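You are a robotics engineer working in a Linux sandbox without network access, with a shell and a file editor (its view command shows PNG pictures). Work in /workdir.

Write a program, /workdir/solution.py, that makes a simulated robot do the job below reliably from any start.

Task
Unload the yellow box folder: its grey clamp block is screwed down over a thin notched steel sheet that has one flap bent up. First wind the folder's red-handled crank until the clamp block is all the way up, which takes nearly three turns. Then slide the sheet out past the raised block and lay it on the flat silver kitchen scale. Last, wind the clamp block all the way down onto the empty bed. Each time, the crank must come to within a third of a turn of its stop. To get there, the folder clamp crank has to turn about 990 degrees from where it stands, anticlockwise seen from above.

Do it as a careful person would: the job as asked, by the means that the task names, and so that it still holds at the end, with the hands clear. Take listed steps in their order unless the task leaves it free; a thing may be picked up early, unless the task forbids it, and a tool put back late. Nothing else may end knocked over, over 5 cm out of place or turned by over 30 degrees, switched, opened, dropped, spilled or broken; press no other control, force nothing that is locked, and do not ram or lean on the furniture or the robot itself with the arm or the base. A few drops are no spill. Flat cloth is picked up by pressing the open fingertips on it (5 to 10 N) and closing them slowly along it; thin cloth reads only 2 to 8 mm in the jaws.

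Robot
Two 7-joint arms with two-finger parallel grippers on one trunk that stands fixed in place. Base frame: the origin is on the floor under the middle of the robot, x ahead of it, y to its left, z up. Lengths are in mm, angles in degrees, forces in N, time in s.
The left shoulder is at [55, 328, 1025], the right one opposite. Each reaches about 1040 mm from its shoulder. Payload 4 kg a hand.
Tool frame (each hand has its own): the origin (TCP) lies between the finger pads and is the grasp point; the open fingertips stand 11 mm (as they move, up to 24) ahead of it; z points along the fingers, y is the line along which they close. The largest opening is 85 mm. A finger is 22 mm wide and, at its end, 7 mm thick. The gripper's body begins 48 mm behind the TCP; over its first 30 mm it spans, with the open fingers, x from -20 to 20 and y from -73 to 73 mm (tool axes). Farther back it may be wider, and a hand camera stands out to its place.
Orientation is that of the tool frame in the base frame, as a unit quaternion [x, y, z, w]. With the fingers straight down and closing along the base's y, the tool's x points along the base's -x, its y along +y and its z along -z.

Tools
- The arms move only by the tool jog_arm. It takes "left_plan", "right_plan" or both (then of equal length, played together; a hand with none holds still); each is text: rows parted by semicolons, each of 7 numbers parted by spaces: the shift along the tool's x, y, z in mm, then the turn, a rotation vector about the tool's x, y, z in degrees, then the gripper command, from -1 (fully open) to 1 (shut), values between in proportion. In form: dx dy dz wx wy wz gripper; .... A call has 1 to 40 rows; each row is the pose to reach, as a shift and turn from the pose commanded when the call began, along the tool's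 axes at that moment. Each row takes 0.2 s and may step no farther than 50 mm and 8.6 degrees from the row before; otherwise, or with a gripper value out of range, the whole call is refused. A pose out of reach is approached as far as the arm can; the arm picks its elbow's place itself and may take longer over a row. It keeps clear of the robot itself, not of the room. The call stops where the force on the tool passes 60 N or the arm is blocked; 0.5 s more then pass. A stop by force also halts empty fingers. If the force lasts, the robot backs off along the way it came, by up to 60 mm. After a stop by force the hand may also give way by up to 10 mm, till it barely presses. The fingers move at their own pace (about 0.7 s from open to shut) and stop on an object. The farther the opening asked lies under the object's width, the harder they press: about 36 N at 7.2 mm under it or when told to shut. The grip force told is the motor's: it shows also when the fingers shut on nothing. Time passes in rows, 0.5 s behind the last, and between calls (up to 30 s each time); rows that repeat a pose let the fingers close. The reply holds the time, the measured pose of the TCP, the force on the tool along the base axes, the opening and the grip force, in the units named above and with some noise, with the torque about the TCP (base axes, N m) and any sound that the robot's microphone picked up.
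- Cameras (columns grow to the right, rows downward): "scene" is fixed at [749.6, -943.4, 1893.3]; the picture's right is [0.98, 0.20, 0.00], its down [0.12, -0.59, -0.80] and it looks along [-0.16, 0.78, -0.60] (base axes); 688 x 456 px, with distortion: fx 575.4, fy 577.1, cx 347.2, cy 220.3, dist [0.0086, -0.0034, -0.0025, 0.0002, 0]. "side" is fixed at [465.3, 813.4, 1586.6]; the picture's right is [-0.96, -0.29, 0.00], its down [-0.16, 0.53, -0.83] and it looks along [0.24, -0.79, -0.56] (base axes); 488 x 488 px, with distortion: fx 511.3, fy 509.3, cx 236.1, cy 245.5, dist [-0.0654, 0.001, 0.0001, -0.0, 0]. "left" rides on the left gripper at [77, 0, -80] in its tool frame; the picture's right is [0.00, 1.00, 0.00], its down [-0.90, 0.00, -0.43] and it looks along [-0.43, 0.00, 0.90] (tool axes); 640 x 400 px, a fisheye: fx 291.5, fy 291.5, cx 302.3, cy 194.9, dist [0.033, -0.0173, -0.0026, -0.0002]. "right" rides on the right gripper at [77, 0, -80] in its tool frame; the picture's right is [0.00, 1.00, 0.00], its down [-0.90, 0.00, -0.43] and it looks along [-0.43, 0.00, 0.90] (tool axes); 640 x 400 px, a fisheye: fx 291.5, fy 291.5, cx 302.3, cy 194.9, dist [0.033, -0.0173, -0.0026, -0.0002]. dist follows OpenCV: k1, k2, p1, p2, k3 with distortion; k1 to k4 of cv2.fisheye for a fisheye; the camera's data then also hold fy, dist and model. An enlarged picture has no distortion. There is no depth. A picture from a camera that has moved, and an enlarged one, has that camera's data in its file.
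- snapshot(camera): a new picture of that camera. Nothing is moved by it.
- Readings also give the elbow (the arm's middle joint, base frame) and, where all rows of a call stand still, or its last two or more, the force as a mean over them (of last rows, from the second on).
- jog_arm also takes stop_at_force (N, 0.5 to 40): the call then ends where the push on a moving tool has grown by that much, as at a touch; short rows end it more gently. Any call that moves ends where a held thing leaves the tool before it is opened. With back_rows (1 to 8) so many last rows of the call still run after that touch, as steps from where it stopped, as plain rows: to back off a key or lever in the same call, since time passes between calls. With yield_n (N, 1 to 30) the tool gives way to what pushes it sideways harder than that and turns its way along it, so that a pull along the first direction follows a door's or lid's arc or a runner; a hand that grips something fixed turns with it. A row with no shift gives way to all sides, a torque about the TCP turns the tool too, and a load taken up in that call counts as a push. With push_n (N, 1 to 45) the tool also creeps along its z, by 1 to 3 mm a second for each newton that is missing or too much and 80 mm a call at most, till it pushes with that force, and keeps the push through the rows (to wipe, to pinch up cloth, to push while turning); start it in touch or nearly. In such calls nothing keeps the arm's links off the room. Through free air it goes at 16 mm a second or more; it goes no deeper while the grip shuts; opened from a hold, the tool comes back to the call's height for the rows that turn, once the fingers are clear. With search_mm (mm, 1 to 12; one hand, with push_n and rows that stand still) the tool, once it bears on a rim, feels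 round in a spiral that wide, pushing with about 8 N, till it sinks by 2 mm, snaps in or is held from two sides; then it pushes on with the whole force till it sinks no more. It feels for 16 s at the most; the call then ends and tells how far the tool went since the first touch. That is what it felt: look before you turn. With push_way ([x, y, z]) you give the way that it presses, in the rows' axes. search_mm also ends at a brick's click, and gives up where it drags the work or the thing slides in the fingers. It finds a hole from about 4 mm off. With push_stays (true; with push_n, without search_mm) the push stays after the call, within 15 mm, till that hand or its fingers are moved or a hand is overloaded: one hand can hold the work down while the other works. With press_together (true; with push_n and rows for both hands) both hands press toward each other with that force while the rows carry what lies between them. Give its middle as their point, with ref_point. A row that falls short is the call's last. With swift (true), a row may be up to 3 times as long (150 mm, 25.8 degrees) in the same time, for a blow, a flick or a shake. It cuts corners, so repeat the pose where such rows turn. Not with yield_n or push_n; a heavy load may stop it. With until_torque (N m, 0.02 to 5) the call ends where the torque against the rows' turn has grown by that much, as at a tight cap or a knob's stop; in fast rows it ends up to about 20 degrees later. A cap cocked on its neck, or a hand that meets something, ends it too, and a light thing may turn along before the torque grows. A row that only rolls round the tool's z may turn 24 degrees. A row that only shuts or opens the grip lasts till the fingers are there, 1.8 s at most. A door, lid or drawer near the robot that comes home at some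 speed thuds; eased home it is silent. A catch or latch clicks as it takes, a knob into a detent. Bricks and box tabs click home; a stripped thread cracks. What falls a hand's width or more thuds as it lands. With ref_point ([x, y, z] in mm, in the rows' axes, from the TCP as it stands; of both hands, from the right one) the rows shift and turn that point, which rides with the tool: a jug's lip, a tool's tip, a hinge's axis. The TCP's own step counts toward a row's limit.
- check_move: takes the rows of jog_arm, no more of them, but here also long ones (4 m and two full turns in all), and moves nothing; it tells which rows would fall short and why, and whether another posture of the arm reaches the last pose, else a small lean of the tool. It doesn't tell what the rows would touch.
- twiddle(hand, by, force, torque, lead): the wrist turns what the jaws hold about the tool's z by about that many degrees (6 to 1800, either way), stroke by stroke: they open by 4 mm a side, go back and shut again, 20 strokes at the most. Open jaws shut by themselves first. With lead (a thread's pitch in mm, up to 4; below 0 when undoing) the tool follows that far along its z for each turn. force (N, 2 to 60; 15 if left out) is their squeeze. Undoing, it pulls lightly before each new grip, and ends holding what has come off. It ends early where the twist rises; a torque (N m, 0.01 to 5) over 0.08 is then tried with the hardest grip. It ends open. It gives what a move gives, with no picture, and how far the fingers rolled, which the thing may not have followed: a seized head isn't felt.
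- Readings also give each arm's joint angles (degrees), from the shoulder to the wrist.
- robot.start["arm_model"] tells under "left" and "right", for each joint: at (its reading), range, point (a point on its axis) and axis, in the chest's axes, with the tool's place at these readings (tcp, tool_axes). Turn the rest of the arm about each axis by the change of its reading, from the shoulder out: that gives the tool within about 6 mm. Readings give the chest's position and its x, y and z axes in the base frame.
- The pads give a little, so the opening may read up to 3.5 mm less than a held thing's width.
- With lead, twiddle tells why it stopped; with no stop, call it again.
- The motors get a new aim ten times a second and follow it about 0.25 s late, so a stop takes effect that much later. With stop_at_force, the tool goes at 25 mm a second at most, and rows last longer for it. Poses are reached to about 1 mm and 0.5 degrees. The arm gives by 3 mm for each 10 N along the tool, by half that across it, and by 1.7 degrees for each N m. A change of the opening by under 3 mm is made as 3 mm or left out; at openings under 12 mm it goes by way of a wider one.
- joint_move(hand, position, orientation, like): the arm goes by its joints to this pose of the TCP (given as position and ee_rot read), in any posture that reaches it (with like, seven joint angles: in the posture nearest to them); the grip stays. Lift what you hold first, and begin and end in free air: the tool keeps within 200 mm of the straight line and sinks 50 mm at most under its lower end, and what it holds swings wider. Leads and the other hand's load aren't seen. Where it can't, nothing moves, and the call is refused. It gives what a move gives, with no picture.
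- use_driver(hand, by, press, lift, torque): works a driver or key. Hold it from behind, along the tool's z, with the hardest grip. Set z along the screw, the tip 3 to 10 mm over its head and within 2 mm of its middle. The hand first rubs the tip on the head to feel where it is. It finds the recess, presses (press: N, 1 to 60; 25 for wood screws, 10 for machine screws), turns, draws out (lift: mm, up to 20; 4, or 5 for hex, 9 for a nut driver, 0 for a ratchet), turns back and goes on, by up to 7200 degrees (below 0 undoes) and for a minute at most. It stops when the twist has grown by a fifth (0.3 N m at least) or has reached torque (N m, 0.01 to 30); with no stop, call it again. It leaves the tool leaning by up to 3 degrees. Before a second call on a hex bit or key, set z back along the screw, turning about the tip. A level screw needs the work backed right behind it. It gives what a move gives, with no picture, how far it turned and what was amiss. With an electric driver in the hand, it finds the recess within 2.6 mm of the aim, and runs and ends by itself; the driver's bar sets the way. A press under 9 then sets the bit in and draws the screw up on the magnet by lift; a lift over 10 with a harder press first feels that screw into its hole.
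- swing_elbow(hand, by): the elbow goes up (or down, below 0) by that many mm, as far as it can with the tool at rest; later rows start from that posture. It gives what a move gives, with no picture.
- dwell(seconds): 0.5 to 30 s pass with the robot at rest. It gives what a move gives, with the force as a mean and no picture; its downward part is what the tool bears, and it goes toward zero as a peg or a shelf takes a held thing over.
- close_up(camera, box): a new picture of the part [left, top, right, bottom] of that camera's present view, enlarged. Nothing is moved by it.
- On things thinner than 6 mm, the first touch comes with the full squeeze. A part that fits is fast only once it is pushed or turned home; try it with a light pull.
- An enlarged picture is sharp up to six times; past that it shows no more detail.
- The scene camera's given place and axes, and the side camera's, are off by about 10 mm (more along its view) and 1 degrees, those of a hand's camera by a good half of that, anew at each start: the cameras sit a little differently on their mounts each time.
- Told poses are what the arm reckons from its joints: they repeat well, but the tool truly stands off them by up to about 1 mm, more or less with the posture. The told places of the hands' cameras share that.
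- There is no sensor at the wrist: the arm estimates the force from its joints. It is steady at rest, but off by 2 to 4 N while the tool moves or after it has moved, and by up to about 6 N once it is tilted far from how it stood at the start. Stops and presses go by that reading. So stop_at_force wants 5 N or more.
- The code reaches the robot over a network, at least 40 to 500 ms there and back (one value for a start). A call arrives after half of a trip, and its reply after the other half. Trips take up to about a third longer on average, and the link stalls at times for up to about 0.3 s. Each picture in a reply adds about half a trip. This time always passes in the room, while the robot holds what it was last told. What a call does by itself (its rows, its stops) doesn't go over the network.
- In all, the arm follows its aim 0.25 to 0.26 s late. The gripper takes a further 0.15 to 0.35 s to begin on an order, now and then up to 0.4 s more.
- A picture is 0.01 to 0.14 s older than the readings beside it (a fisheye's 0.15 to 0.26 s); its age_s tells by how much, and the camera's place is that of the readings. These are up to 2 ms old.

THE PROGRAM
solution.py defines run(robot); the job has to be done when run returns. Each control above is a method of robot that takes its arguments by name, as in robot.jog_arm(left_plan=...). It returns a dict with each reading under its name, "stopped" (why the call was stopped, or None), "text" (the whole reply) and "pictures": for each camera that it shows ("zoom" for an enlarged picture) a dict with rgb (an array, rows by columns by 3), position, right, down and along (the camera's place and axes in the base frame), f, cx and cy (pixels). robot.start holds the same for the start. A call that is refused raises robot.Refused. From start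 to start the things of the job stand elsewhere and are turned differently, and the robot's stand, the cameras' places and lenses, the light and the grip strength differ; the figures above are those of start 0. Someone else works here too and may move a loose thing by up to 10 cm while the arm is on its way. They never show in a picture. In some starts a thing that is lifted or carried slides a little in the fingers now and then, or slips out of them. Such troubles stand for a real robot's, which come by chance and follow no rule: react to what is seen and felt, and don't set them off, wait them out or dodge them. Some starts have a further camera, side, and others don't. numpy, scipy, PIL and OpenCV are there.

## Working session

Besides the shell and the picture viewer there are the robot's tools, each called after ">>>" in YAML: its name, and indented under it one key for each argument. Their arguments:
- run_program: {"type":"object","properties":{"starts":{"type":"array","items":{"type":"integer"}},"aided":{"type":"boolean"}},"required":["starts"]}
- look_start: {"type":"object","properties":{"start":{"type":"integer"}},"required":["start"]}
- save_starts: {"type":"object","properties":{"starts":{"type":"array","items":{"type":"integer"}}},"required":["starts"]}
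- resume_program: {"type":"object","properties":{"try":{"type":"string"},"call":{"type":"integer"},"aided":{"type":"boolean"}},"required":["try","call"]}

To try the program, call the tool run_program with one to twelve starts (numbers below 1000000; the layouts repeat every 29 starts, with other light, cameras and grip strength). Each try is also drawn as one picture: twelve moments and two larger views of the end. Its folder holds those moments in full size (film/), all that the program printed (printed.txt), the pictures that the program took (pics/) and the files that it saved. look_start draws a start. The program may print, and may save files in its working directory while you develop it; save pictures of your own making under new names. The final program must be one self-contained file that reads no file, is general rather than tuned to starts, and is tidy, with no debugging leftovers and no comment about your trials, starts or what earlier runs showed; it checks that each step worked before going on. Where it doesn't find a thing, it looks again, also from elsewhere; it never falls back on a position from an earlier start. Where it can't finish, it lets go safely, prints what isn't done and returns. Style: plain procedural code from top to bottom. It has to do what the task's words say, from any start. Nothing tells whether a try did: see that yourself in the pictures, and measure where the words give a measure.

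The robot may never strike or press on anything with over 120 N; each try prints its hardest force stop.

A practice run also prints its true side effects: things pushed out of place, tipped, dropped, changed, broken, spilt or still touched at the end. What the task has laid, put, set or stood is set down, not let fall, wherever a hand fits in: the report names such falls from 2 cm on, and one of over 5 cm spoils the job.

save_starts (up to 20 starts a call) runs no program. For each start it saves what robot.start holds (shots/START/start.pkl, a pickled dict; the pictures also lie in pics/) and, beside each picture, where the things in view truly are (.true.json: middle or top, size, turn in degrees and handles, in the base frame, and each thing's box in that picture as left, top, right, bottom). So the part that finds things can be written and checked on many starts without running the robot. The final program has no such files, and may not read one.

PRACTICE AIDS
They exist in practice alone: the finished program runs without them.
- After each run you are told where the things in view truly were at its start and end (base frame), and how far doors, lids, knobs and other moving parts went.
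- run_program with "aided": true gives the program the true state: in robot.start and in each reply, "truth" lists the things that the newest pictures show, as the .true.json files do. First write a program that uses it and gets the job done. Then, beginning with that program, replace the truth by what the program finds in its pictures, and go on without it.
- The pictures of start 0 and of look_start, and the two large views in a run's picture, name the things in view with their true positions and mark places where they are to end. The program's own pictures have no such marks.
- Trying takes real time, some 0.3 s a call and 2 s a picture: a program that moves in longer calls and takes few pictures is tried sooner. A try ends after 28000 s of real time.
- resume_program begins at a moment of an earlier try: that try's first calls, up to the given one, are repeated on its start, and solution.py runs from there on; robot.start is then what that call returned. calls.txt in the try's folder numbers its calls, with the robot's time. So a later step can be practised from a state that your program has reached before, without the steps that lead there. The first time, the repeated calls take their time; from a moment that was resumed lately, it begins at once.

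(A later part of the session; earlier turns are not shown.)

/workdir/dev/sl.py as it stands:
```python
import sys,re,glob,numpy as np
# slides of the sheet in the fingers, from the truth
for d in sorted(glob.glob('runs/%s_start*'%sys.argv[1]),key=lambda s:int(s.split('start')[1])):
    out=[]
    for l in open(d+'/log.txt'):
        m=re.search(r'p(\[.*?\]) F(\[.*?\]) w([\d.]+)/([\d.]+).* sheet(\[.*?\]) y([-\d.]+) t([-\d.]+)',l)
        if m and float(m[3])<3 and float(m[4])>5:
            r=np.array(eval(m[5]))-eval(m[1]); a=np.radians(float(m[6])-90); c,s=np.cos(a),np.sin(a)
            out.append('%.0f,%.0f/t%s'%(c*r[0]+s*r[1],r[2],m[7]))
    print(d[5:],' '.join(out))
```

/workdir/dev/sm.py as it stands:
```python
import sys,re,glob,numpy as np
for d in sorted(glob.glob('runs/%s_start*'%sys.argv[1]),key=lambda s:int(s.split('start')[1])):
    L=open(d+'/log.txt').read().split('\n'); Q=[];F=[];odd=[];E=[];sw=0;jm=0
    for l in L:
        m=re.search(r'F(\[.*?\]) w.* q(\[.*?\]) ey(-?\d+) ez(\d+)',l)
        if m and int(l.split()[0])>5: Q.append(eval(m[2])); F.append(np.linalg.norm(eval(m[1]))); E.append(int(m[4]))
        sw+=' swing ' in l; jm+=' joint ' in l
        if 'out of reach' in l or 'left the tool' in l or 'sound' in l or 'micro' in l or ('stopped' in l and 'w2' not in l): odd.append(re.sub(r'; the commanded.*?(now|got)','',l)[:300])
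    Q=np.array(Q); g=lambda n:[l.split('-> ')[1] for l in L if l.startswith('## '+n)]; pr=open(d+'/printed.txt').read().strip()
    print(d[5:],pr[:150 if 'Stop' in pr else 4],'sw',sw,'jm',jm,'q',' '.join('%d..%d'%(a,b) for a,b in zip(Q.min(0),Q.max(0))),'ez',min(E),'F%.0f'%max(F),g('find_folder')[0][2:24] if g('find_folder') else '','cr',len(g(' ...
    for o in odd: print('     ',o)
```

>>> run_program:
  starts: [7,11,0,3,14,1]
  aided: true

```text
start 7: the program ran to its end; ended at 186 s after 90 calls; force stops 0; side effects: none; picture: runs/018_start7/film.png
truly, at the start (base frame, mm): folder clamp crank middle [719.0, 330.0, 1141.0], turned to 90.0 degrees (shut 0.0, open 1080.0); notched steel blank middle [630.0, 330.0, 961.0], turned 90.0 degrees; kitchen scale middle [660.0, -130.0, 869.0], turned 0.0 degrees; long flap middle [552.0, 330.0, 961.0], turned to 0.0 degrees (shut 0.0, open 90.0); folder apron lever middle [540.0, 330.0, 942.0], turned to -0.0 degrees (shut 0.0, open 93.0); end flap middle [630.0, 420.0, 984.0], turned to 90.0 degrees (shut 0.0, open 90.0); end flap middle [630.0, 217.0, 961.0], turned to 1.0 degrees (shut 0.0, open 90.0); folder clamp finger middle [678.0, 330.0, 989.0], slid to 2.0 (shut 0.0, open 24.0); long flap middle [709.0, 330.0, 962.0], turned to 3.2 degrees (shut 0.0, open 90.0); batch card middle [610.0, -590.0, 860.0], turned -90.0 degrees; kitchen scale tare button middle [715.0, -216.0, 879.0], slid to -0.0 (shut 0.0, open 2.0)
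truly, at the end (base frame, mm): folder clamp crank middle [682.0, 293.0, 1139.0], turned to -0.0 degrees (shut 0.0, open 1080.0); notched steel blank middle [640.0, -120.0, 878.0], turned 55.0 degrees; kitchen scale middle [660.0, -130.0, 869.0], turned 0.0 degrees; end flap middle [576.0, -213.0, 879.0], turned to 1.0 degrees (shut 0.0, open 90.0); folder apron lever middle [540.0, 330.0, 942.0], turned to -0.0 degrees (shut 0.0, open 93.0); folder clamp finger middle [678.0, 330.0, 987.0], slid to -0.0 (shut 0.0, open 24.0); long flap middle [576.0, -75.0, 878.0], turned to -0.0 degrees (shut 0.0, open 90.0); batch card middle [610.0, -590.0, 860.0], turned -90.0 degrees; kitchen scale tare button middle [715.0, -216.0, 879.0], slid to -0.0 (shut 0.0, open 2.0); long flap middle [705.0, -165.0, 880.0], turned to 3.2 degrees (shut 0.0, open 90.0)
truly, parts that move: folder clamp crank turns from 0 (shut) to 1080 (open) degrees: 90 at the start, -0 to 1080 on the way, -0 at the end; long flap turns from 0 (shut) to 90 (open) degrees: 0 at the start, 0 to 0 on the way, -0 at the end; folder apron lever turns from 0 (shut) to 93 (open) degrees: -0 at the start, -0 to -0 on the way, -0 at the end; end flap turns from 0 (shut) to 90 (open) degrees: 90 at the start, 90 to 90 on the way, 90 at the end; end flap turns from 0 (shut) to 90 (open) degrees: 1 at the start, 1 to 1 on the way, 1 at the end; folder clamp finger slides from 0 (shut) to 24 (open) mm: 2 at the start, -0 to 24 on the way, -0 at the end; long flap turns from 0 (shut) to 90 (open) degrees: 3.2 at the start, 3.2 to 3.2 on the way, 3.2 at the end; kitchen scale tare button slides from 0 (shut) to 2 (open) mm: -0 at the start, -0 to -0 on the way, -0 at the end
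Done: the sheet lies on the scale and the clamp block is down on the empty bed.

start 11: the program ran to its end; ended at 194 s after 90 calls; force stops 0; side effects: none; picture: runs/018_start11/film.png
truly, at the start (base frame, mm): folder clamp crank middle [719.0, 280.0, 1141.0], turned to 90.0 degrees (shut 0.0, open 1080.0); notched steel blank middle [630.0, 280.0, 961.0], turned 90.0 degrees; kitchen scale middle [660.0, -180.0, 869.0], turned 0.0 degrees; long flap middle [552.0, 280.0, 961.0], turned to 0.0 degrees (shut 0.0, open 90.0); folder apron lever middle [540.0, 280.0, 942.0], turned to -0.0 degrees (shut 0.0, open 93.0); end flap middle [630.0, 370.0, 984.0], turned to 90.0 degrees (shut 0.0, open 90.0); folder clamp finger middle [678.0, 280.0, 989.0], slid to 2.0 (shut 0.0, open 24.0); end flap middle [630.0, 167.0, 961.0], turned to 1.0 degrees (shut 0.0, open 90.0); long flap middle [709.0, 280.0, 962.0], turned to 3.2 degrees (shut 0.0, open 90.0); kitchen scale tare button middle [715.0, -266.0, 879.0], slid to -0.0 (shut 0.0, open 2.0)
truly, at the end (base frame, mm): folder clamp crank middle [682.0, 243.0, 1139.0], turned to 0.3 degrees (shut 0.0, open 1080.0); notched steel blank middle [641.0, -166.0, 878.0], turned 55.0 degrees; kitchen scale middle [660.0, -180.0, 869.0], turned 0.0 degrees; end flap middle [577.0, -260.0, 879.0], turned to 1.0 degrees (shut 0.0, open 90.0); long flap middle [577.0, -122.0, 878.0], turned to -0.0 degrees (shut 0.0, open 90.0); folder apron lever middle [540.0, 280.0, 942.0], turned to -0.0 degrees (shut 0.0, open 93.0); folder clamp finger middle [678.0, 280.0, 987.0], slid to 0.0 (shut 0.0, open 24.0); kitchen scale tare button middle [715.0, -266.0, 879.0], slid to -0.0 (shut 0.0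, open 2.0); long flap middle [706.0, -211.0, 880.0], turned to 3.2 degrees (shut 0.0, open 90.0)
truly, parts that move: folder clamp crank turns from 0 (shut) to 1080 (open) degrees: 90 at the start, -0 to 1079.8 on the way, 0.3 at the end; long flap turns from 0 (shut) to 90 (open) degrees: 0 at the start, 0 to 0 on the way, -0 at the end; folder apron lever turns from 0 (shut) to 93 (open) degrees: -0 at the start, -0 to -0 on the way, -0 at the end; end flap turns from 0 (shut) to 90 (open) degrees: 90 at the start, 90 to 90 on the way, 90 at the end; folder clamp finger slides from 0 (shut) to 24 (open) mm: 2 at the start, -0 to 24 on the way, 0 at the end; end flap turns from 0 (shut) to 90 (open) degrees: 1 at the start, 1 to 1 on the way, 1 at the end; long flap turns from 0 (shut) to 90 (open) degrees: 3.2 at the start, 3.2 to 3.2 on the way, 3.2 at the end; kitchen scale tare button slides from 0 (shut) to 2 (open) mm: -0 at the start, -0 to -0 on the way, -0 at the end
Done: the sheet lies on the scale and the clamp block is down on the empty bed.

start 0: the program ran to its end; ended at 182 s after 88 calls; force stops 0; side effects: none; picture: runs/018_start0/film.png
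truly, at the start (base frame, mm): folder clamp crank middle [769.0, 330.0, 1141.0], turned to 90.0 degrees (shut 0.0, open 1080.0); notched steel blank middle [680.0, 330.0, 961.0], turned 90.0 degrees; kitchen scale middle [710.0, -130.0, 869.0], turned 0.0 degrees; long flap middle [602.0, 330.0, 961.0], turned to 0.0 degrees (shut 0.0, open 90.0); folder apron lever middle [590.0, 330.0, 942.0], turned to -0.0 degrees (shut 0.0, open 93.0); end flap middle [680.0, 420.0, 984.0], turned to 90.0 degrees (shut 0.0, open 90.0); end flap middle [680.0, 217.0, 961.0], turned to 1.0 degrees (shut 0.0, open 90.0); folder clamp finger middle [728.0, 330.0, 989.0], slid to 2.0 (shut 0.0, open 24.0); long flap middle [759.0, 330.0, 962.0], turned to 3.2 degrees (shut 0.0, open 90.0)
truly, at the end (base frame, mm): folder clamp crank middle [732.0, 293.0, 1139.0], turned to 0.0 degrees (shut 0.0, open 1080.0); notched steel blank middle [692.0, -118.0, 878.0], turned 55.0 degrees; kitchen scale middle [710.0, -130.0, 869.0], turned 0.0 degrees; end flap middle [628.0, -212.0, 879.0], turned to 1.0 degrees (shut 0.0, open 90.0); folder apron lever middle [590.0, 330.0, 942.0], turned to -0.0 degrees (shut 0.0, open 93.0); folder clamp finger middle [728.0, 330.0, 987.0], slid to 0.0 (shut 0.0, open 24.0); long flap middle [627.0, -74.0, 878.0], turned to -0.0 degrees (shut 0.0, open 90.0)
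truly, parts that move: folder clamp crank turns from 0 (shut) to 1080 (open) degrees: 90 at the start, -0 to 1080 on the way, 0 at the end; long flap turns from 0 (shut) to 90 (open) degrees: 0 at the start, 0 to 0 on the way, -0 at the end; folder apron lever turns from 0 (shut) to 93 (open) degrees: -0 at the start, -0 to -0 on the way, -0 at the end; end flap turns from 0 (shut) to 90 (open) degrees: 90 at the start, 90 to 90 on the way, 90 at the end; end flap turns from 0 (shut) to 90 (open) degrees: 1 at the start, 1 to 1 on the way, 1 at the end; folder clamp finger slides from 0 (shut) to 24 (open) mm: 2 at the start, -0 to 24 on the way, 0 at the end; long flap turns from 0 (shut) to 90 (open) degrees: 3.2 at the start, 3.2 to 3.2 on the way, 3.2 at the end; long flap turns from 0 (shut) to 90 (open) degrees: 0 at the start, 0 to 0 on the way, -0 at the end
Done: the sheet lies on the scale and the clamp block is down on the empty bed.

start 3: the program ran to its end; ended at 212 s after 89 calls; force stops 0; side effects: none; picture: runs/018_start3/film.png
truly, at the start (base frame, mm): folder clamp crank middle [869.0, 130.0, 1141.0], turned to 90.0 degrees (shut 0.0, open 1080.0); notched steel blank middle [780.0, 130.0, 961.0], turned 90.0 degrees; kitchen scale middle [810.0, -330.0, 869.0], turned 0.0 degrees; folder apron lever middle [690.0, 130.0, 942.0], turned to -0.0 degrees (shut 0.0, open 93.0); long flap middle [702.0, 130.0, 961.0], turned to 0.0 degrees (shut 0.0, open 90.0); end flap middle [780.0, 220.0, 984.0], turned to 90.0 degrees (shut 0.0, open 90.0)
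truly, at the end (base frame, mm): folder clamp crank middle [832.0, 93.0, 1139.0], turned to 0.7 degrees (shut 0.0, open 1080.0); notched steel blank middle [793.0, -318.0, 879.0], turned 54.0 degrees; kitchen scale middle [810.0, -330.0, 869.0], turned 0.0 degrees; folder apron lever middle [690.0, 130.0, 942.0], turned to -0.0 degrees (shut 0.0, open 93.0); folder clamp finger middle [828.0, 130.0, 987.0], slid to 0.0 (shut 0.0, open 24.0); long flap middle [729.0, -273.0, 878.0], turned to -0.0 degrees (shut 0.0, open 90.0); end flap middle [727.0, -411.0, 879.0], turned to 1.0 degrees (shut 0.0, open 90.0)
truly, parts that move: folder clamp crank turns from 0 (shut) to 1080 (open) degrees: 90 at the start, 0.7 to 1080 on the way, 0.7 at the end; folder apron lever turns from 0 (shut) to 93 (open) degrees: -0 at the start, -0 to -0 on the way, -0 at the end; long flap turns from 0 (shut) to 90 (open) degrees: 0 at the start, 0 to 0 on the way, -0 at the end; end flap turns from 0 (shut) to 90 (open) degrees: 90 at the start, 1 to 90 on the way, 1 at the end; end flap turns from 0 (shut) to 90 (open) degrees: 90 at the start, 90 to 90 on the way, 90 at the end; folder clamp finger slides from 0 (shut) to 24 (open) mm: 2 at the start, 0 to 24 on the way, 0 at the end; end flap turns from 0 (shut) to 90 (open) degrees: 1 at the start, 1 to 1 on the way, 1 at the end; long flap turns from 0 (shut) to 90 (open) degrees: 0 at the start, 0 to 0 on the way, -0 at the end
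Done: the sheet lies on the scale and the clamp block is down on the empty bed.

start 14: the program ran to its end; ended at 177 s after 89 calls; force stops 0; side effects: none; picture: runs/018_start14/film.png
truly, at the start (base frame, mm): folder clamp crank middle [869.0, 280.0, 1141.0], turned to 90.0 degrees (shut 0.0, open 1080.0); notched steel blank middle [780.0, 280.0, 961.0], turned 90.0 degrees; kitchen scale middle [810.0, -180.0, 869.0], turned 0.0 degrees; folder apron lever middle [690.0, 280.0, 942.0], turned to -0.0 degrees (shut 0.0, open 93.0); long flap middle [702.0, 280.0, 961.0], turned to 0.0 degrees (shut 0.0, open 90.0); end flap middle [780.0, 370.0, 984.0], turned to 90.0 degrees (shut 0.0, open 90.0)
truly, at the end (base frame, mm): folder clamp crank middle [832.0, 243.0, 1139.0], turned to 0.0 degrees (shut 0.0, open 1080.0); notched steel blank middle [795.0, -167.0, 879.0], turned 56.0 degrees; kitchen scale middle [810.0, -180.0, 869.0], turned 0.0 degrees; folder apron lever middle [690.0, 280.0, 942.0], turned to -0.0 degrees (shut 0.0, open 93.0); folder clamp finger middle [828.0, 280.0, 987.0], slid to 0.0 (shut 0.0, open 24.0); end flap middle [731.0, -261.0, 879.0], turned to 1.0 degrees (shut 0.0, open 90.0)
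truly, parts that move: folder clamp crank turns from 0 (shut) to 1080 (open) degrees: 90 at the start, 0 to 1080 on the way, 0 at the end; folder apron lever turns from 0 (shut) to 93 (open) degrees: -0 at the start, -0 to -0 on the way, -0 at the end; long flap turns from 0 (shut) to 90 (open) degrees: 0 at the start, 0 to 0 on the way, 0 at the end; end flap turns from 0 (shut) to 90 (open) degrees: 90 at the start, 1 to 90 on the way, 1 at the end; folder clamp finger slides from 0 (shut) to 24 (open) mm: 2 at the start, 0 to 24 on the way, 0 at the end; long flap turns from 0 (shut) to 90 (open) degrees: 0 at the start, 0 to 0 on the way, -0 at the end; end flap turns from 0 (shut) to 90 (open) degrees: 90 at the start, 90 to 90 on the way, 90 at the end; end flap turns from 0 (shut) to 90 (open) degrees: 1 at the start, 1 to 1 on the way, 1 at the end
Done: the sheet lies on the scale and the clamp block is down on the empty bed.

start 1: the program ran to its end; ended at 202 s after 92 calls; force stops 0; side effects: none; picture: runs/018_start1/film.png
truly, at the start (base frame, mm): folder clamp crank middle [719.0, 230.0, 1141.0], turned to 90.0 degrees (shut 0.0, open 1080.0); notched steel blank middle [630.0, 230.0, 961.0], turned 90.0 degrees; kitchen scale middle [660.0, -230.0, 869.0], turned 0.0 degrees; long flap middle [552.0, 230.0, 961.0], turned to 0.0 degrees (shut 0.0, open 90.0); folder apron lever middle [540.0, 230.0, 942.0], turned to -0.0 degrees (shut 0.0, open 93.0); end flap middle [630.0, 320.0, 984.0], turned to 90.0 degrees (shut 0.0, open 90.0); folder clamp finger middle [678.0, 230.0, 989.0], slid to 2.0 (shut 0.0, open 24.0); end flap middle [630.0, 117.0, 961.0], turned to 1.0 degrees (shut 0.0, open 90.0); long flap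 middle [709.0, 230.0, 962.0], turned to 3.2 degrees (shut 0.0, open 90.0); kitchen scale tare button middle [715.0, -316.0, 879.0], slid to -0.0 (shut 0.0, open 2.0)
truly, at the end (base frame, mm): folder clamp crank middle [682.0, 193.0, 1139.0], turned to -0.0 degrees (shut 0.0, open 1080.0); notched steel blank middle [642.0, -217.0, 878.0], turned 55.0 degrees; kitchen scale middle [660.0, -230.0, 869.0], turned 0.0 degrees; end flap middle [577.0, -311.0, 879.0], turned to 1.0 degrees (shut 0.0, open 90.0); long flap middle [577.0, -173.0, 878.0], turned to -0.0 degrees (shut 0.0, open 90.0); folder apron lever middle [540.0, 230.0, 942.0], turned to -0.0 degrees (shut 0.0, open 93.0); folder clamp finger middle [678.0, 230.0, 987.0], slid to -0.0 (shut 0.0, open 24.0); long flap middle [706.0, -262.0, 880.0], turned to 3.2 degrees (shut 0.0, open 90.0); kitchen scale tare button middle [715.0, -316.0, 879.0], slid to -0.0 (shut 0.0, open 2.0); end flap middle [693.0, -143.0, 902.0], turned to 89.8 degrees (shut 0.0, open 90.0)
truly, parts that move: folder clamp crank turns from 0 (shut) to 1080 (open) degrees: 90 at the start, -0 to 1080 on the way, -0 at the end; long flap turns from 0 (shut) to 90 (open) degrees: 0 at the start, 0 to 0 on the way, -0 at the end; folder apron lever turns from 0 (shut) to 93 (open) degrees: -0 at the start, -0 to -0 on the way, -0 at the end; end flap turns from 0 (shut) to 90 (open) degrees: 90 at the start, 90 to 90 on the way, 90 at the end; folder clamp finger slides from 0 (shut) to 24 (open) mm: 2 at the start, -0 to 24 on the way, -0 at the end; end flap turns from 0 (shut) to 90 (open) degrees: 1 at the start, 1 to 1 on the way, 1 at the end; long flap turns from 0 (shut) to 90 (open) degrees: 3.2 at the start, 3.2 to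 3.2 on the way, 3.2 at the end; kitchen scale tare button slides from 0 (shut) to 2 (open) mm: -0 at the start, -0 to -0 on the way, -0 at the end
Done: the sheet lies on the scale and the clamp block is down on the empty bed.
```

```bash
cd /workdir && python dev/sm.py 018; python dev/sl.py 018; wc -l dev/p1.py dev/p2.py dev/hook.py
```

```text
018_start0 Done sw 2 jm 2 q -86..-4 31..83 -140..-86 58..131 62..112 55..103 -138..5 ez 1082 F14 [731.2, 329.3, 960.7]  cr 4
018_start1 Done sw 6 jm 2 q -89..9 15..78 -141..-86 58..141 59..118 54..117 -152..-10 ez 1113 F20 [681.4, 230.2, 959.5]  cr 4
018_start3 Done sw 3 jm 2 q -67..22 27..86 -121..-86 19..124 73..129 42..111 -127..1 ez 1060 F13 [832.4, 130.6, 960.5]  cr 4
018_start7 Done sw 4 jm 2 q -93..-5 31..84 -148..-80 58..138 57..121 51..103 -141..4 ez 1069 F16 [681.8, 330.9, 960.6]  cr 4
018_start11 Done sw 4 jm 2 q -90..0 24..83 -147..-87 58..140 60..116 61..114 -148..-4 ez 1081 F15 [681.1, 279.7, 960.4]  cr 4
018_start14 Done sw 3 jm 2 q -71..4 35..83 -131..-92 32..117 76..122 53..103 -123..7 ez 1083 F13 [831.8, 279.6, 960.5]  cr 4
018_start0 26,-32/t0 27,-33/t0 26,-32/t0 27,-32/t1 27,-32/t1 27,-33/t1 26,-33/t1 27,-33/t0 27,-32/t0 26,-33/t0
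018_start1 27,-29/t0 27,-31/t1 27,-30/t0 27,-29/t0 27,-30/t1 27,-30/t1 27,-30/t0 27,-31/t1 27,-29/t0 28,-30/t1
018_start3 25,-32/t0 26,-32/t0 26,-32/t0 26,-32/t0 24,-32/t1 25,-33/t1 26,-33/t1 25,-33/t0 25,-33/t0 24,-32/t0
018_start7 25,-30/t0 26,-32/t0 26,-31/t0 25,-32/t0 26,-32/t0 26,-32/t0 26,-31/t1 24,-42/t4 27,-39/t0 26,-39/t0 28,-40/t0
018_start11 27,-30/t0 26,-31/t0 27,-31/t1 27,-31/t0 28,-32/t1 27,-31/t0 28,-32/t0 28,-32/t1 28,-32/t1 27,-32/t1
018_start14 26,-31/t0 26,-31/t0 27,-31/t0 27,-32/t0 27,-31/t0 28,-32/t1 27,-32/t0 26,-32/t0 26,-32/t0 26,-32/t0
  342 dev/p1.py
  430 dev/p2.py
   40 dev/hook.py
  812 total
```

```bash
cd /workdir && cat dev/p1.py
```

```text
"""Unload the box folder: wind the clamp up, lay the sheet on the scale, wind the clamp down.

The left arm does the job and finds everything with its own camera, by fitting the outlines
of the folder, the sheet and the scale to the edges in its pictures. Units: mm, degrees, N.
"""
import itertools

import cv2
import numpy as np
from scipy.spatial.transform import Rotation

X, Y, Z = np.eye(3)

# The folder's frame lies on the bed under the crank's axis, x to the back, z up.
BED_OVER_BENCH = 100
CRANK_RADIUS = 73
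CRANK_RISE = 8 / 360
HANDLE_HEIGHT = 229
UPPER_STOP, LOWER_STOP = 990, -90
SHEET_SEAT = np.array([-52.0, 0, 0])

# The sheet's frame lies under the middle of its base, with the bent flap at +y.
SHEET_CORNERS = np.array([(-56.5, 91, 1.8), (-104, 91, 2), (-104, -91, 2), (-56.5, -91, 1.8), (-56.5, -139.4, 1.8),
                          (56.5, -139.4, 1.8), (56.5, -91, 1.8), (104, -91, 4.6), (104, 91, 4.6), (56.5, 91, 1.8)])
FLAP_CORNERS = np.array([(56.5, 90, 0), (56.5, 89, 48.5), (-56.5, 89, 48.5), (-56.5, 90, 0)])
PINCH_POINT = np.array([-26.0, 90, 31])

# The scale's frame lies in the middle of its top.
SCALE_HEIGHT = 18
SCALE_BUTTON = np.array([55.0, -86, 2])

# How far a first guess may be off: shifts along x, y, z, then turns about them.
FOLDER_SLACK = np.array([50, 50, 50, 0, 0, 10])
MOUNT_SLACK = np.array([4, 4, 9, 0.5, 0.5, 0.5])
LEVEL_SLACK = np.array([15, 15, 1, 0, 0, 5])
HELD_SLACK = np.array([10, 1, 10, 1.5, 8, 0.7])
LOOSE_SLACK = np.array([20, 20, 20, 10, 10, 8])

# The left arm. Its working posture is taken up at READY: the upper arm leans forward and the elbow
# stands out to the left, which keeps the joints far from their ends and from singular places.
SHOULDER = np.array([55.0, 328, 1025])
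WRIST_TO_TCP = 309
READY = np.array([640.0, 130, 1360])
POSTURE = [-25, 33, -65, 105, 90, 45, -80]
ELBOW_HEIGHT = 1335

# Gripper commands.
OPEN, ROUND_HANDLE, ROUND_FLAP, SHUT = -1, -0.3, 0.3, 1


# ---------------------------------------------------------------- geometry
# A pose is a pair: position and rotation matrix.

def unit(v):
    return v / np.maximum(np.linalg.norm(v, axis=-1, keepdims=True), 1e-9)


def turn(degrees):
    """Rotation matrix for a rotation vector."""
    return Rotation.from_rotvec(np.radians(degrees)).as_matrix()


def turn_of(rotation):
    """Rotation vector of a rotation matrix."""
    return np.degrees(Rotation.from_matrix(rotation).as_rotvec())


def heading(v):
    return np.degrees(np.arctan2(v[1], v[0]))


def yaw_of(pose):
    return heading(pose[1][:, 0])


def wrap(degrees):
    return (degrees + 180) % 360 - 180


def place(pose, points):
    return np.asarray(points, float) @ pose[1].T + pose[0]


def chain(a, b):
    return place(a, b[0]), a[1] @ b[1]


def inverse(pose):
    return -pose[1].T @ pose[0], pose[1].T


def nudge(pose, change):
    """The pose shifted by change[:3] and turned by change[3:], in its own axes."""
    return chain(pose, (change[:3], turn(change[3:])))


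def shifted(pose, by):
    return pose[0] + by, pose[1]


# ---------------------------------------------------------------- outlines
# An outline is an array of samples along edges. Each holds a point, the edge's direction,
# the outward normals of the two faces that meet there, and the edge's radius.

def edge(a, b, face1, face2, radius=0.0):
    a, b = np.array(a, float), np.array(b, float)
    count = max(1, int(np.linalg.norm(b - a) / 8))
    return np.array([[a + (b - a) * (k + 0.5) / count, unit(b - a), face1, face2, [radius] * 3]
                     for k in range(count)])


def block(low, high, radius, axes=(0, 1, 2)):
    """The rounded edges of a box that run along the given axes."""
    ends = {-1: np.array(low, float) + radius, 1: np.array(high, float) - radius}
    edges = []
    for axis, side1, side2 in itertools.product(axes, ends, ends):
        i, j = (axis + 1) % 3, (axis + 2) % 3
        a, b = ends[-1].copy(), ends[1].copy()
        a[i] = b[i] = ends[side1][i]
        a[j] = b[j] = ends[side2][j]
        edges.append(edge(a, b, side1 * np.eye(3)[i], side2 * np.eye(3)[j], radius))
    return np.concatenate(edges)


def rim(corners, normal=Z):
    """The edges of a thin plate, along corners that run anticlockwise about its normal."""
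    corners = np.array(corners, float)
    outs = unit(np.cross(np.diff(corners, axis=0), normal))
    return np.concatenate([edge(a, b, out, out) for a, b, out in zip(corners, corners[1:], outs)])


GANTRY = np.concatenate(
    [block([-19.5, -190, 116.5], [19.5, 190, 141], 2)]
    + [block([-19.5, y - 11.3, 25], [19.5, y + 11.3, 110], 2, axes=[2]) for y in (179, -179)]
    + [edge([-90, y, -7], [-230, y, -32], side, side, 6.8) for y in (157.7, -157.7) for side in (Y, -Y)])
GANTRY_CORE = np.array([(0, y, 129) for y in range(-180, 181, 10)]
                       + [(0, y, z) for y in (179, -179) for z in range(0, 120, 8)])
SHEET_BASE = rim(SHEET_CORNERS)
SHEET = np.concatenate([SHEET_BASE, rim(FLAP_CORNERS, -Y)])
SHEET_FRONT = SHEET[SHEET[:, 0, 0] < -45]
SCALE = rim([place(([67.5 * sx, 92.5 * sy, -1.5], turn(Z * (90 * quarter + a))), 18 * X)
             for quarter, (sx, sy) in enumerate([(1, 1), (-1, 1), (-1, -1), (1, -1), (1, 1)])
             for a in (0, 30, 60, 90)][:-3])


# ---------------------------------------------------------------- pictures

def project(view, points):
    """Pixel places of base-frame points in a fisheye view."""
    seen = place(inverse(view['pose']), points)
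    aside = np.linalg.norm(seen[..., :2], axis=-1, keepdims=True) + 1e-9
    angle = np.minimum(np.arctan2(aside, seen[..., 2:]), 1.4)
    bent = angle * np.polyval([*view['dist'][::-1], 1], angle ** 2)
    return seen[..., :2] / aside * bent * view['focal'] + view['centre']


def ray(view, pixel):
    """Base-frame direction in which the view sees a pixel."""
    flat = cv2.fisheye.undistortPoints(np.array([[(pixel - view['centre']) / view['focal']]]), np.eye(3), view['dist'])
    return view['pose'][1] @ unit(np.append(flat, 1))


def sample(image, pixels):
    """Image values at pixel places given as an array (rows, columns, 2)."""
    return cv2.remap(image, pixels.astype(np.float32), None, cv2.INTER_LINEAR, borderValue=0)


def hide(view, points, margin=7):
    """Mark what lies behind the hull of these points as not to be seen."""
    hull = cv2.convexHull(project(view, points).astype(np.int32))
    cv2.fillConvexPoly(view['free'], hull, 0)
    cv2.polylines(view['free'], [hull], True, 0, 2 * margin)


def make_view(picture, tool, opening, mount):
    """A hand picture's camera model, its colour measures and the mask of what the fingers leave free."""
    axes = Rotation.from_matrix(np.column_stack([picture[name] for name in ('right', 'down', 'along')]))
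    red, green, blue = cv2.split(cv2.GaussianBlur(np.asarray(picture['rgb'], np.float32), (0, 0), 0.8))
    total = red + green + blue + 20
    view = {'pose': nudge((np.array(picture['position'], float), axes.as_matrix()), mount),
            'focal': np.array([picture['f'], picture.get('fy', picture['f'])]),
            'centre': np.array([picture['cx'], picture['cy']]),
            'dist': np.array(picture['dist'], float),
            'yellow': (np.minimum(red, green) - blue) / total,
            'red': (red - green + np.minimum(blue - green, 0)) / total,
            'grey': (blue - red) / total,
            'light': np.log(total),
            'free': np.zeros_like(total)}
    rows, columns = np.indices(total.shape)
    lens = np.hypot(columns - picture['cx'], rows - picture['cy']) < 1.07 * picture['f']
    view['free'][8:-8, 8:-8] = lens[8:-8, 8:-8]
    half = opening / 2
    finger = [(half - 1, 24 - half / 4), (half + 9, 24 - half / 4), (half - 1, -25), (half + 18, -25)]
    knuckle = [(half, -18), (half + 28, -18), (0, -55), (75, -55)]
    for side, part in itertools.product((1, -1), (finger, knuckle)):
        hide(view, place(tool, [(x, side * y, z) for y, z in part for x in (-12, 13)]))
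    return view


def contrast(colour, drop):
    """How plainly an edge shows, above 1 if it does; drop(name) is a measure's fall across it."""
    if colour == 'yellow':
        return drop('yellow') / 0.06
    return np.hypot(np.maximum(drop('grey'), 0) / 0.06, drop('light') / 0.25)


def silhouette(view, outline, pose):
    """The outline's visible samples: their points in its own frame, pixels and outward image normals."""
    point, along, face1, face2, radius = outline.transpose(1, 0, 2)
    out = unit(np.cross(along, point - place(inverse(pose), view['pose'][0])))
    out *= np.sign(np.sum(out * (face1 + face2), 1))[:, None]
    point = point + out * radius
    pixel = project(view, place(pose, point))
    normal = unit(project(view, place(pose, point + along)) - pixel)[:, ::-1] * [1, -1]
    normal *= np.sign(np.sum(normal * (project(view, place(pose, point + out)) - pixel), 1))[:, None]
    seen = np.minimum(np.sum(out * face1, 1), np.sum(out * face2, 1)) > 0.02
    seen &= sample(view['free'], pixel[None])[0] > 0.99
    return point[seen], pixel[seen], normal[seen]


def match_edges(view, colour, pixel, normal, reach):
    """For each sample: how far out along its normal the picture's edge lies, and whether there is one."""
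    steps = np.arange(-reach - 2, reach + 2.1, 0.5)
    places = pixel[:, None] + normal[:, None] * steps[:, None]
    along = normal[:, None, ::-1] * [1, -1]

    def drop(name):
        profile = np.mean([sample(view[name], places + along * k) for k in (-1.5, 0, 1.5)], 0)
        return profile[:, :-6] - profile[:, 6:]

    strength, steps = contrast(colour, drop), steps[3:-3]
    best = np.argmax(strength[:, 1:-1] * np.exp(-0.5 * (steps[1:-1] / reach) ** 2), 1) + 1
    before, peak, after = (strength[np.arange(len(best)), best + k] for k in (-1, 0, 1))
    between = np.clip(0.5 * (after - before) / np.maximum(2 * peak - before - after, 1e-6), -1, 1)
    return steps[best] + 0.5 * between, peak > 1


def fit(views, outline, colour, guess, slack, mount_slack=np.zeros(6), reaches=(12, 8, 5, 3, 2)):
    """Pull an outline onto the edges in the views.

    slack and mount_slack tell how far the guess and the camera's mount may be off. Returns the pose,
    the share of the visible samples that lie on an edge, and the correction of the mount.
    """
    spread, state, share = np.concatenate([slack, mount_slack]), np.zeros(12), 0.0

    def arranged(state):
        change = state * spread
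        return nudge(guess, change[:6]), [dict(view, pose=nudge(view['pose'], change[6:])) for view in views]

    def misses(state):
        pose, corrected = arranged(state)
        return np.concatenate([np.sum((project(corrected[k], place(pose, points)) - targets) * normals, 1)
                               for k, points, targets, normals in matches])

    for reach in reaches:
        pose, corrected = arranged(state)
        matches, visible = [], 0
        for k, view in enumerate(corrected):
            points, pixels, normals = silhouette(view, outline, pose)
            if len(points):
                offsets, found = match_edges(view, colour, pixels, normals, reach)
                matches.append((k, points[found], (pixels + normals * offsets[:, None])[found], normals[found]))
                visible += len(points)
        if visible < 15:
            return guess, 0.0, np.zeros(6)
        miss = misses(state)
        slope = np.column_stack([(misses(state + 0.01 * step) - miss) / 0.01 if free else 0 * miss
                                 for step, free in zip(np.eye(12), spread)])
        step = np.zeros(12)
        for _ in range(10):
            weighted = slope.T / (1 + ((miss + slope @ step) * 5 / reach) ** 2)
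            step = -np.linalg.solve(weighted @ slope + 2 * np.eye(12), weighted @ miss + 2 * state)
        state = state + step
        share = np.sum(abs(miss + slope @ step) < 1.2) / visible
    return arranged(state)[0], share, (state * spread)[6:]


def scan(view, outline, centre, reach, yaws, count=4):
    """The likeliest poses of a flat steel outline that lies level within reach of centre."""
    cell = 3.0
    inner, border = int(reach / cell), int(np.linalg.norm(outline[:, 0], axis=1).max() / cell) + 1
    steps = np.arange(-inner - border, inner + border + 1) * cell
    pixels = project(view, centre + steps[:, None, None] * X + steps[None, :, None] * Y)
    hidden = cv2.erode(sample(view['free'], pixels), np.ones((3, 3))) < 0.99
    slopes = {name: np.dstack(np.gradient(cv2.GaussianBlur(sample(view[name], pixels), (0, 0), 0.8)))
              for name in ('grey', 'light')}
    evidence = []
    for angle in range(0, 360, 15):
        strength = contrast('steel', lambda name: -2.5 * slopes[name] @ turn(Z * angle)[:2, 0])
        across = contrast('steel', lambda name: -2.5 * slopes[name] @ turn(Z * angle)[:2, 1])
        shown = np.clip((strength - across) / 2, 0, 1).astype(np.float32)
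        evidence.append(np.where(hidden, 0.25, cv2.dilate(shown, np.ones((2, 2)))))
    size, found = 2 * inner + 1, []
    for yaw in yaws:
        cells = np.rint(outline[:, 0] @ turn(Z * yaw).T / cell).astype(int) + border
        sides = np.rint((heading(outline[:, 2].T) + yaw) / 15).astype(int) % 24
        score = sum(evidence[side][i:i + size, j:j + size] for (i, j, _), side in zip(cells, sides))
        i, j = np.unravel_index(np.argmax(score), score.shape)
        found.append((score[i, j], centre + cell * np.array([i - inner, j - inner, 0]), yaw))
    poses = []
    for _, position, yaw in sorted(found, key=lambda entry: -entry[0]):
        if all(np.linalg.norm(position - other[0]) > 15 or abs(wrap(yaw - yaw_of(other))) > 10 for other in poses):
            poses.append((position, turn(Z * yaw)))
    return poses[:count]


# ---------------------------------------------------------------- finding things

def red_rays(view):
    """Directions in which the view sees red patches."""
    red = (view['red'] * view['free'] > 0.13).astype(np.uint8)
    _, _, stats, middles = cv2.connectedComponentsWithStats(red)
    return [ray(view, middle) for middle, area in zip(middles[1:], stats[1:, cv2.CC_STAT_AREA]) if area > 50]


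def red_spots(first, second):
    """Places at which both views see something red."""
    for a, b in itertools.product(red_rays(first), red_rays(second)):
        apart = second['pose'][0] - first['pose'][0]
        s, t = np.linalg.lstsq(np.column_stack([a, -b]), apart, rcond=None)[0]
        if 120 < min(s, t) and max(s, t) < 1200 and np.linalg.norm(s * a - t * b - apart) < 25:
            yield first['pose'][0] + s * a


def handle_point(folder, angle):
    return place(folder, turn(Z * angle) @ X * CRANK_RADIUS + Z * (HANDLE_HEIGHT + CRANK_RISE * angle))


def spot_folder(views):
    """The folder's rough pose from two views: a yellow gantry under a red handle. None if there is none."""
    for spot in red_spots(*views):
        guesses = [(spot - handle_point((np.zeros(3), turn(Z * yaw)), angle), turn(Z * yaw))
                   for yaw in range(-60, 61, 5) for angle in range(0, 360, 10)]
        cores = np.array([place(guess, GANTRY_CORE) for guess in guesses])
        yellowness = sum(sample(cv2.blur(np.clip(view['yellow'], 0.1, 0.2), (7, 7)), project(view, cores)).mean(1)
                         for view in views)
        pose, share, _ = fit(views, GANTRY, 'yellow', guesses[np.argmax(yellowness)], FOLDER_SLACK, MOUNT_SLACK,
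                             reaches=(20, 14, 8, 5, 3, 2))
        if share > 0.5:
            return pose
    return None
```

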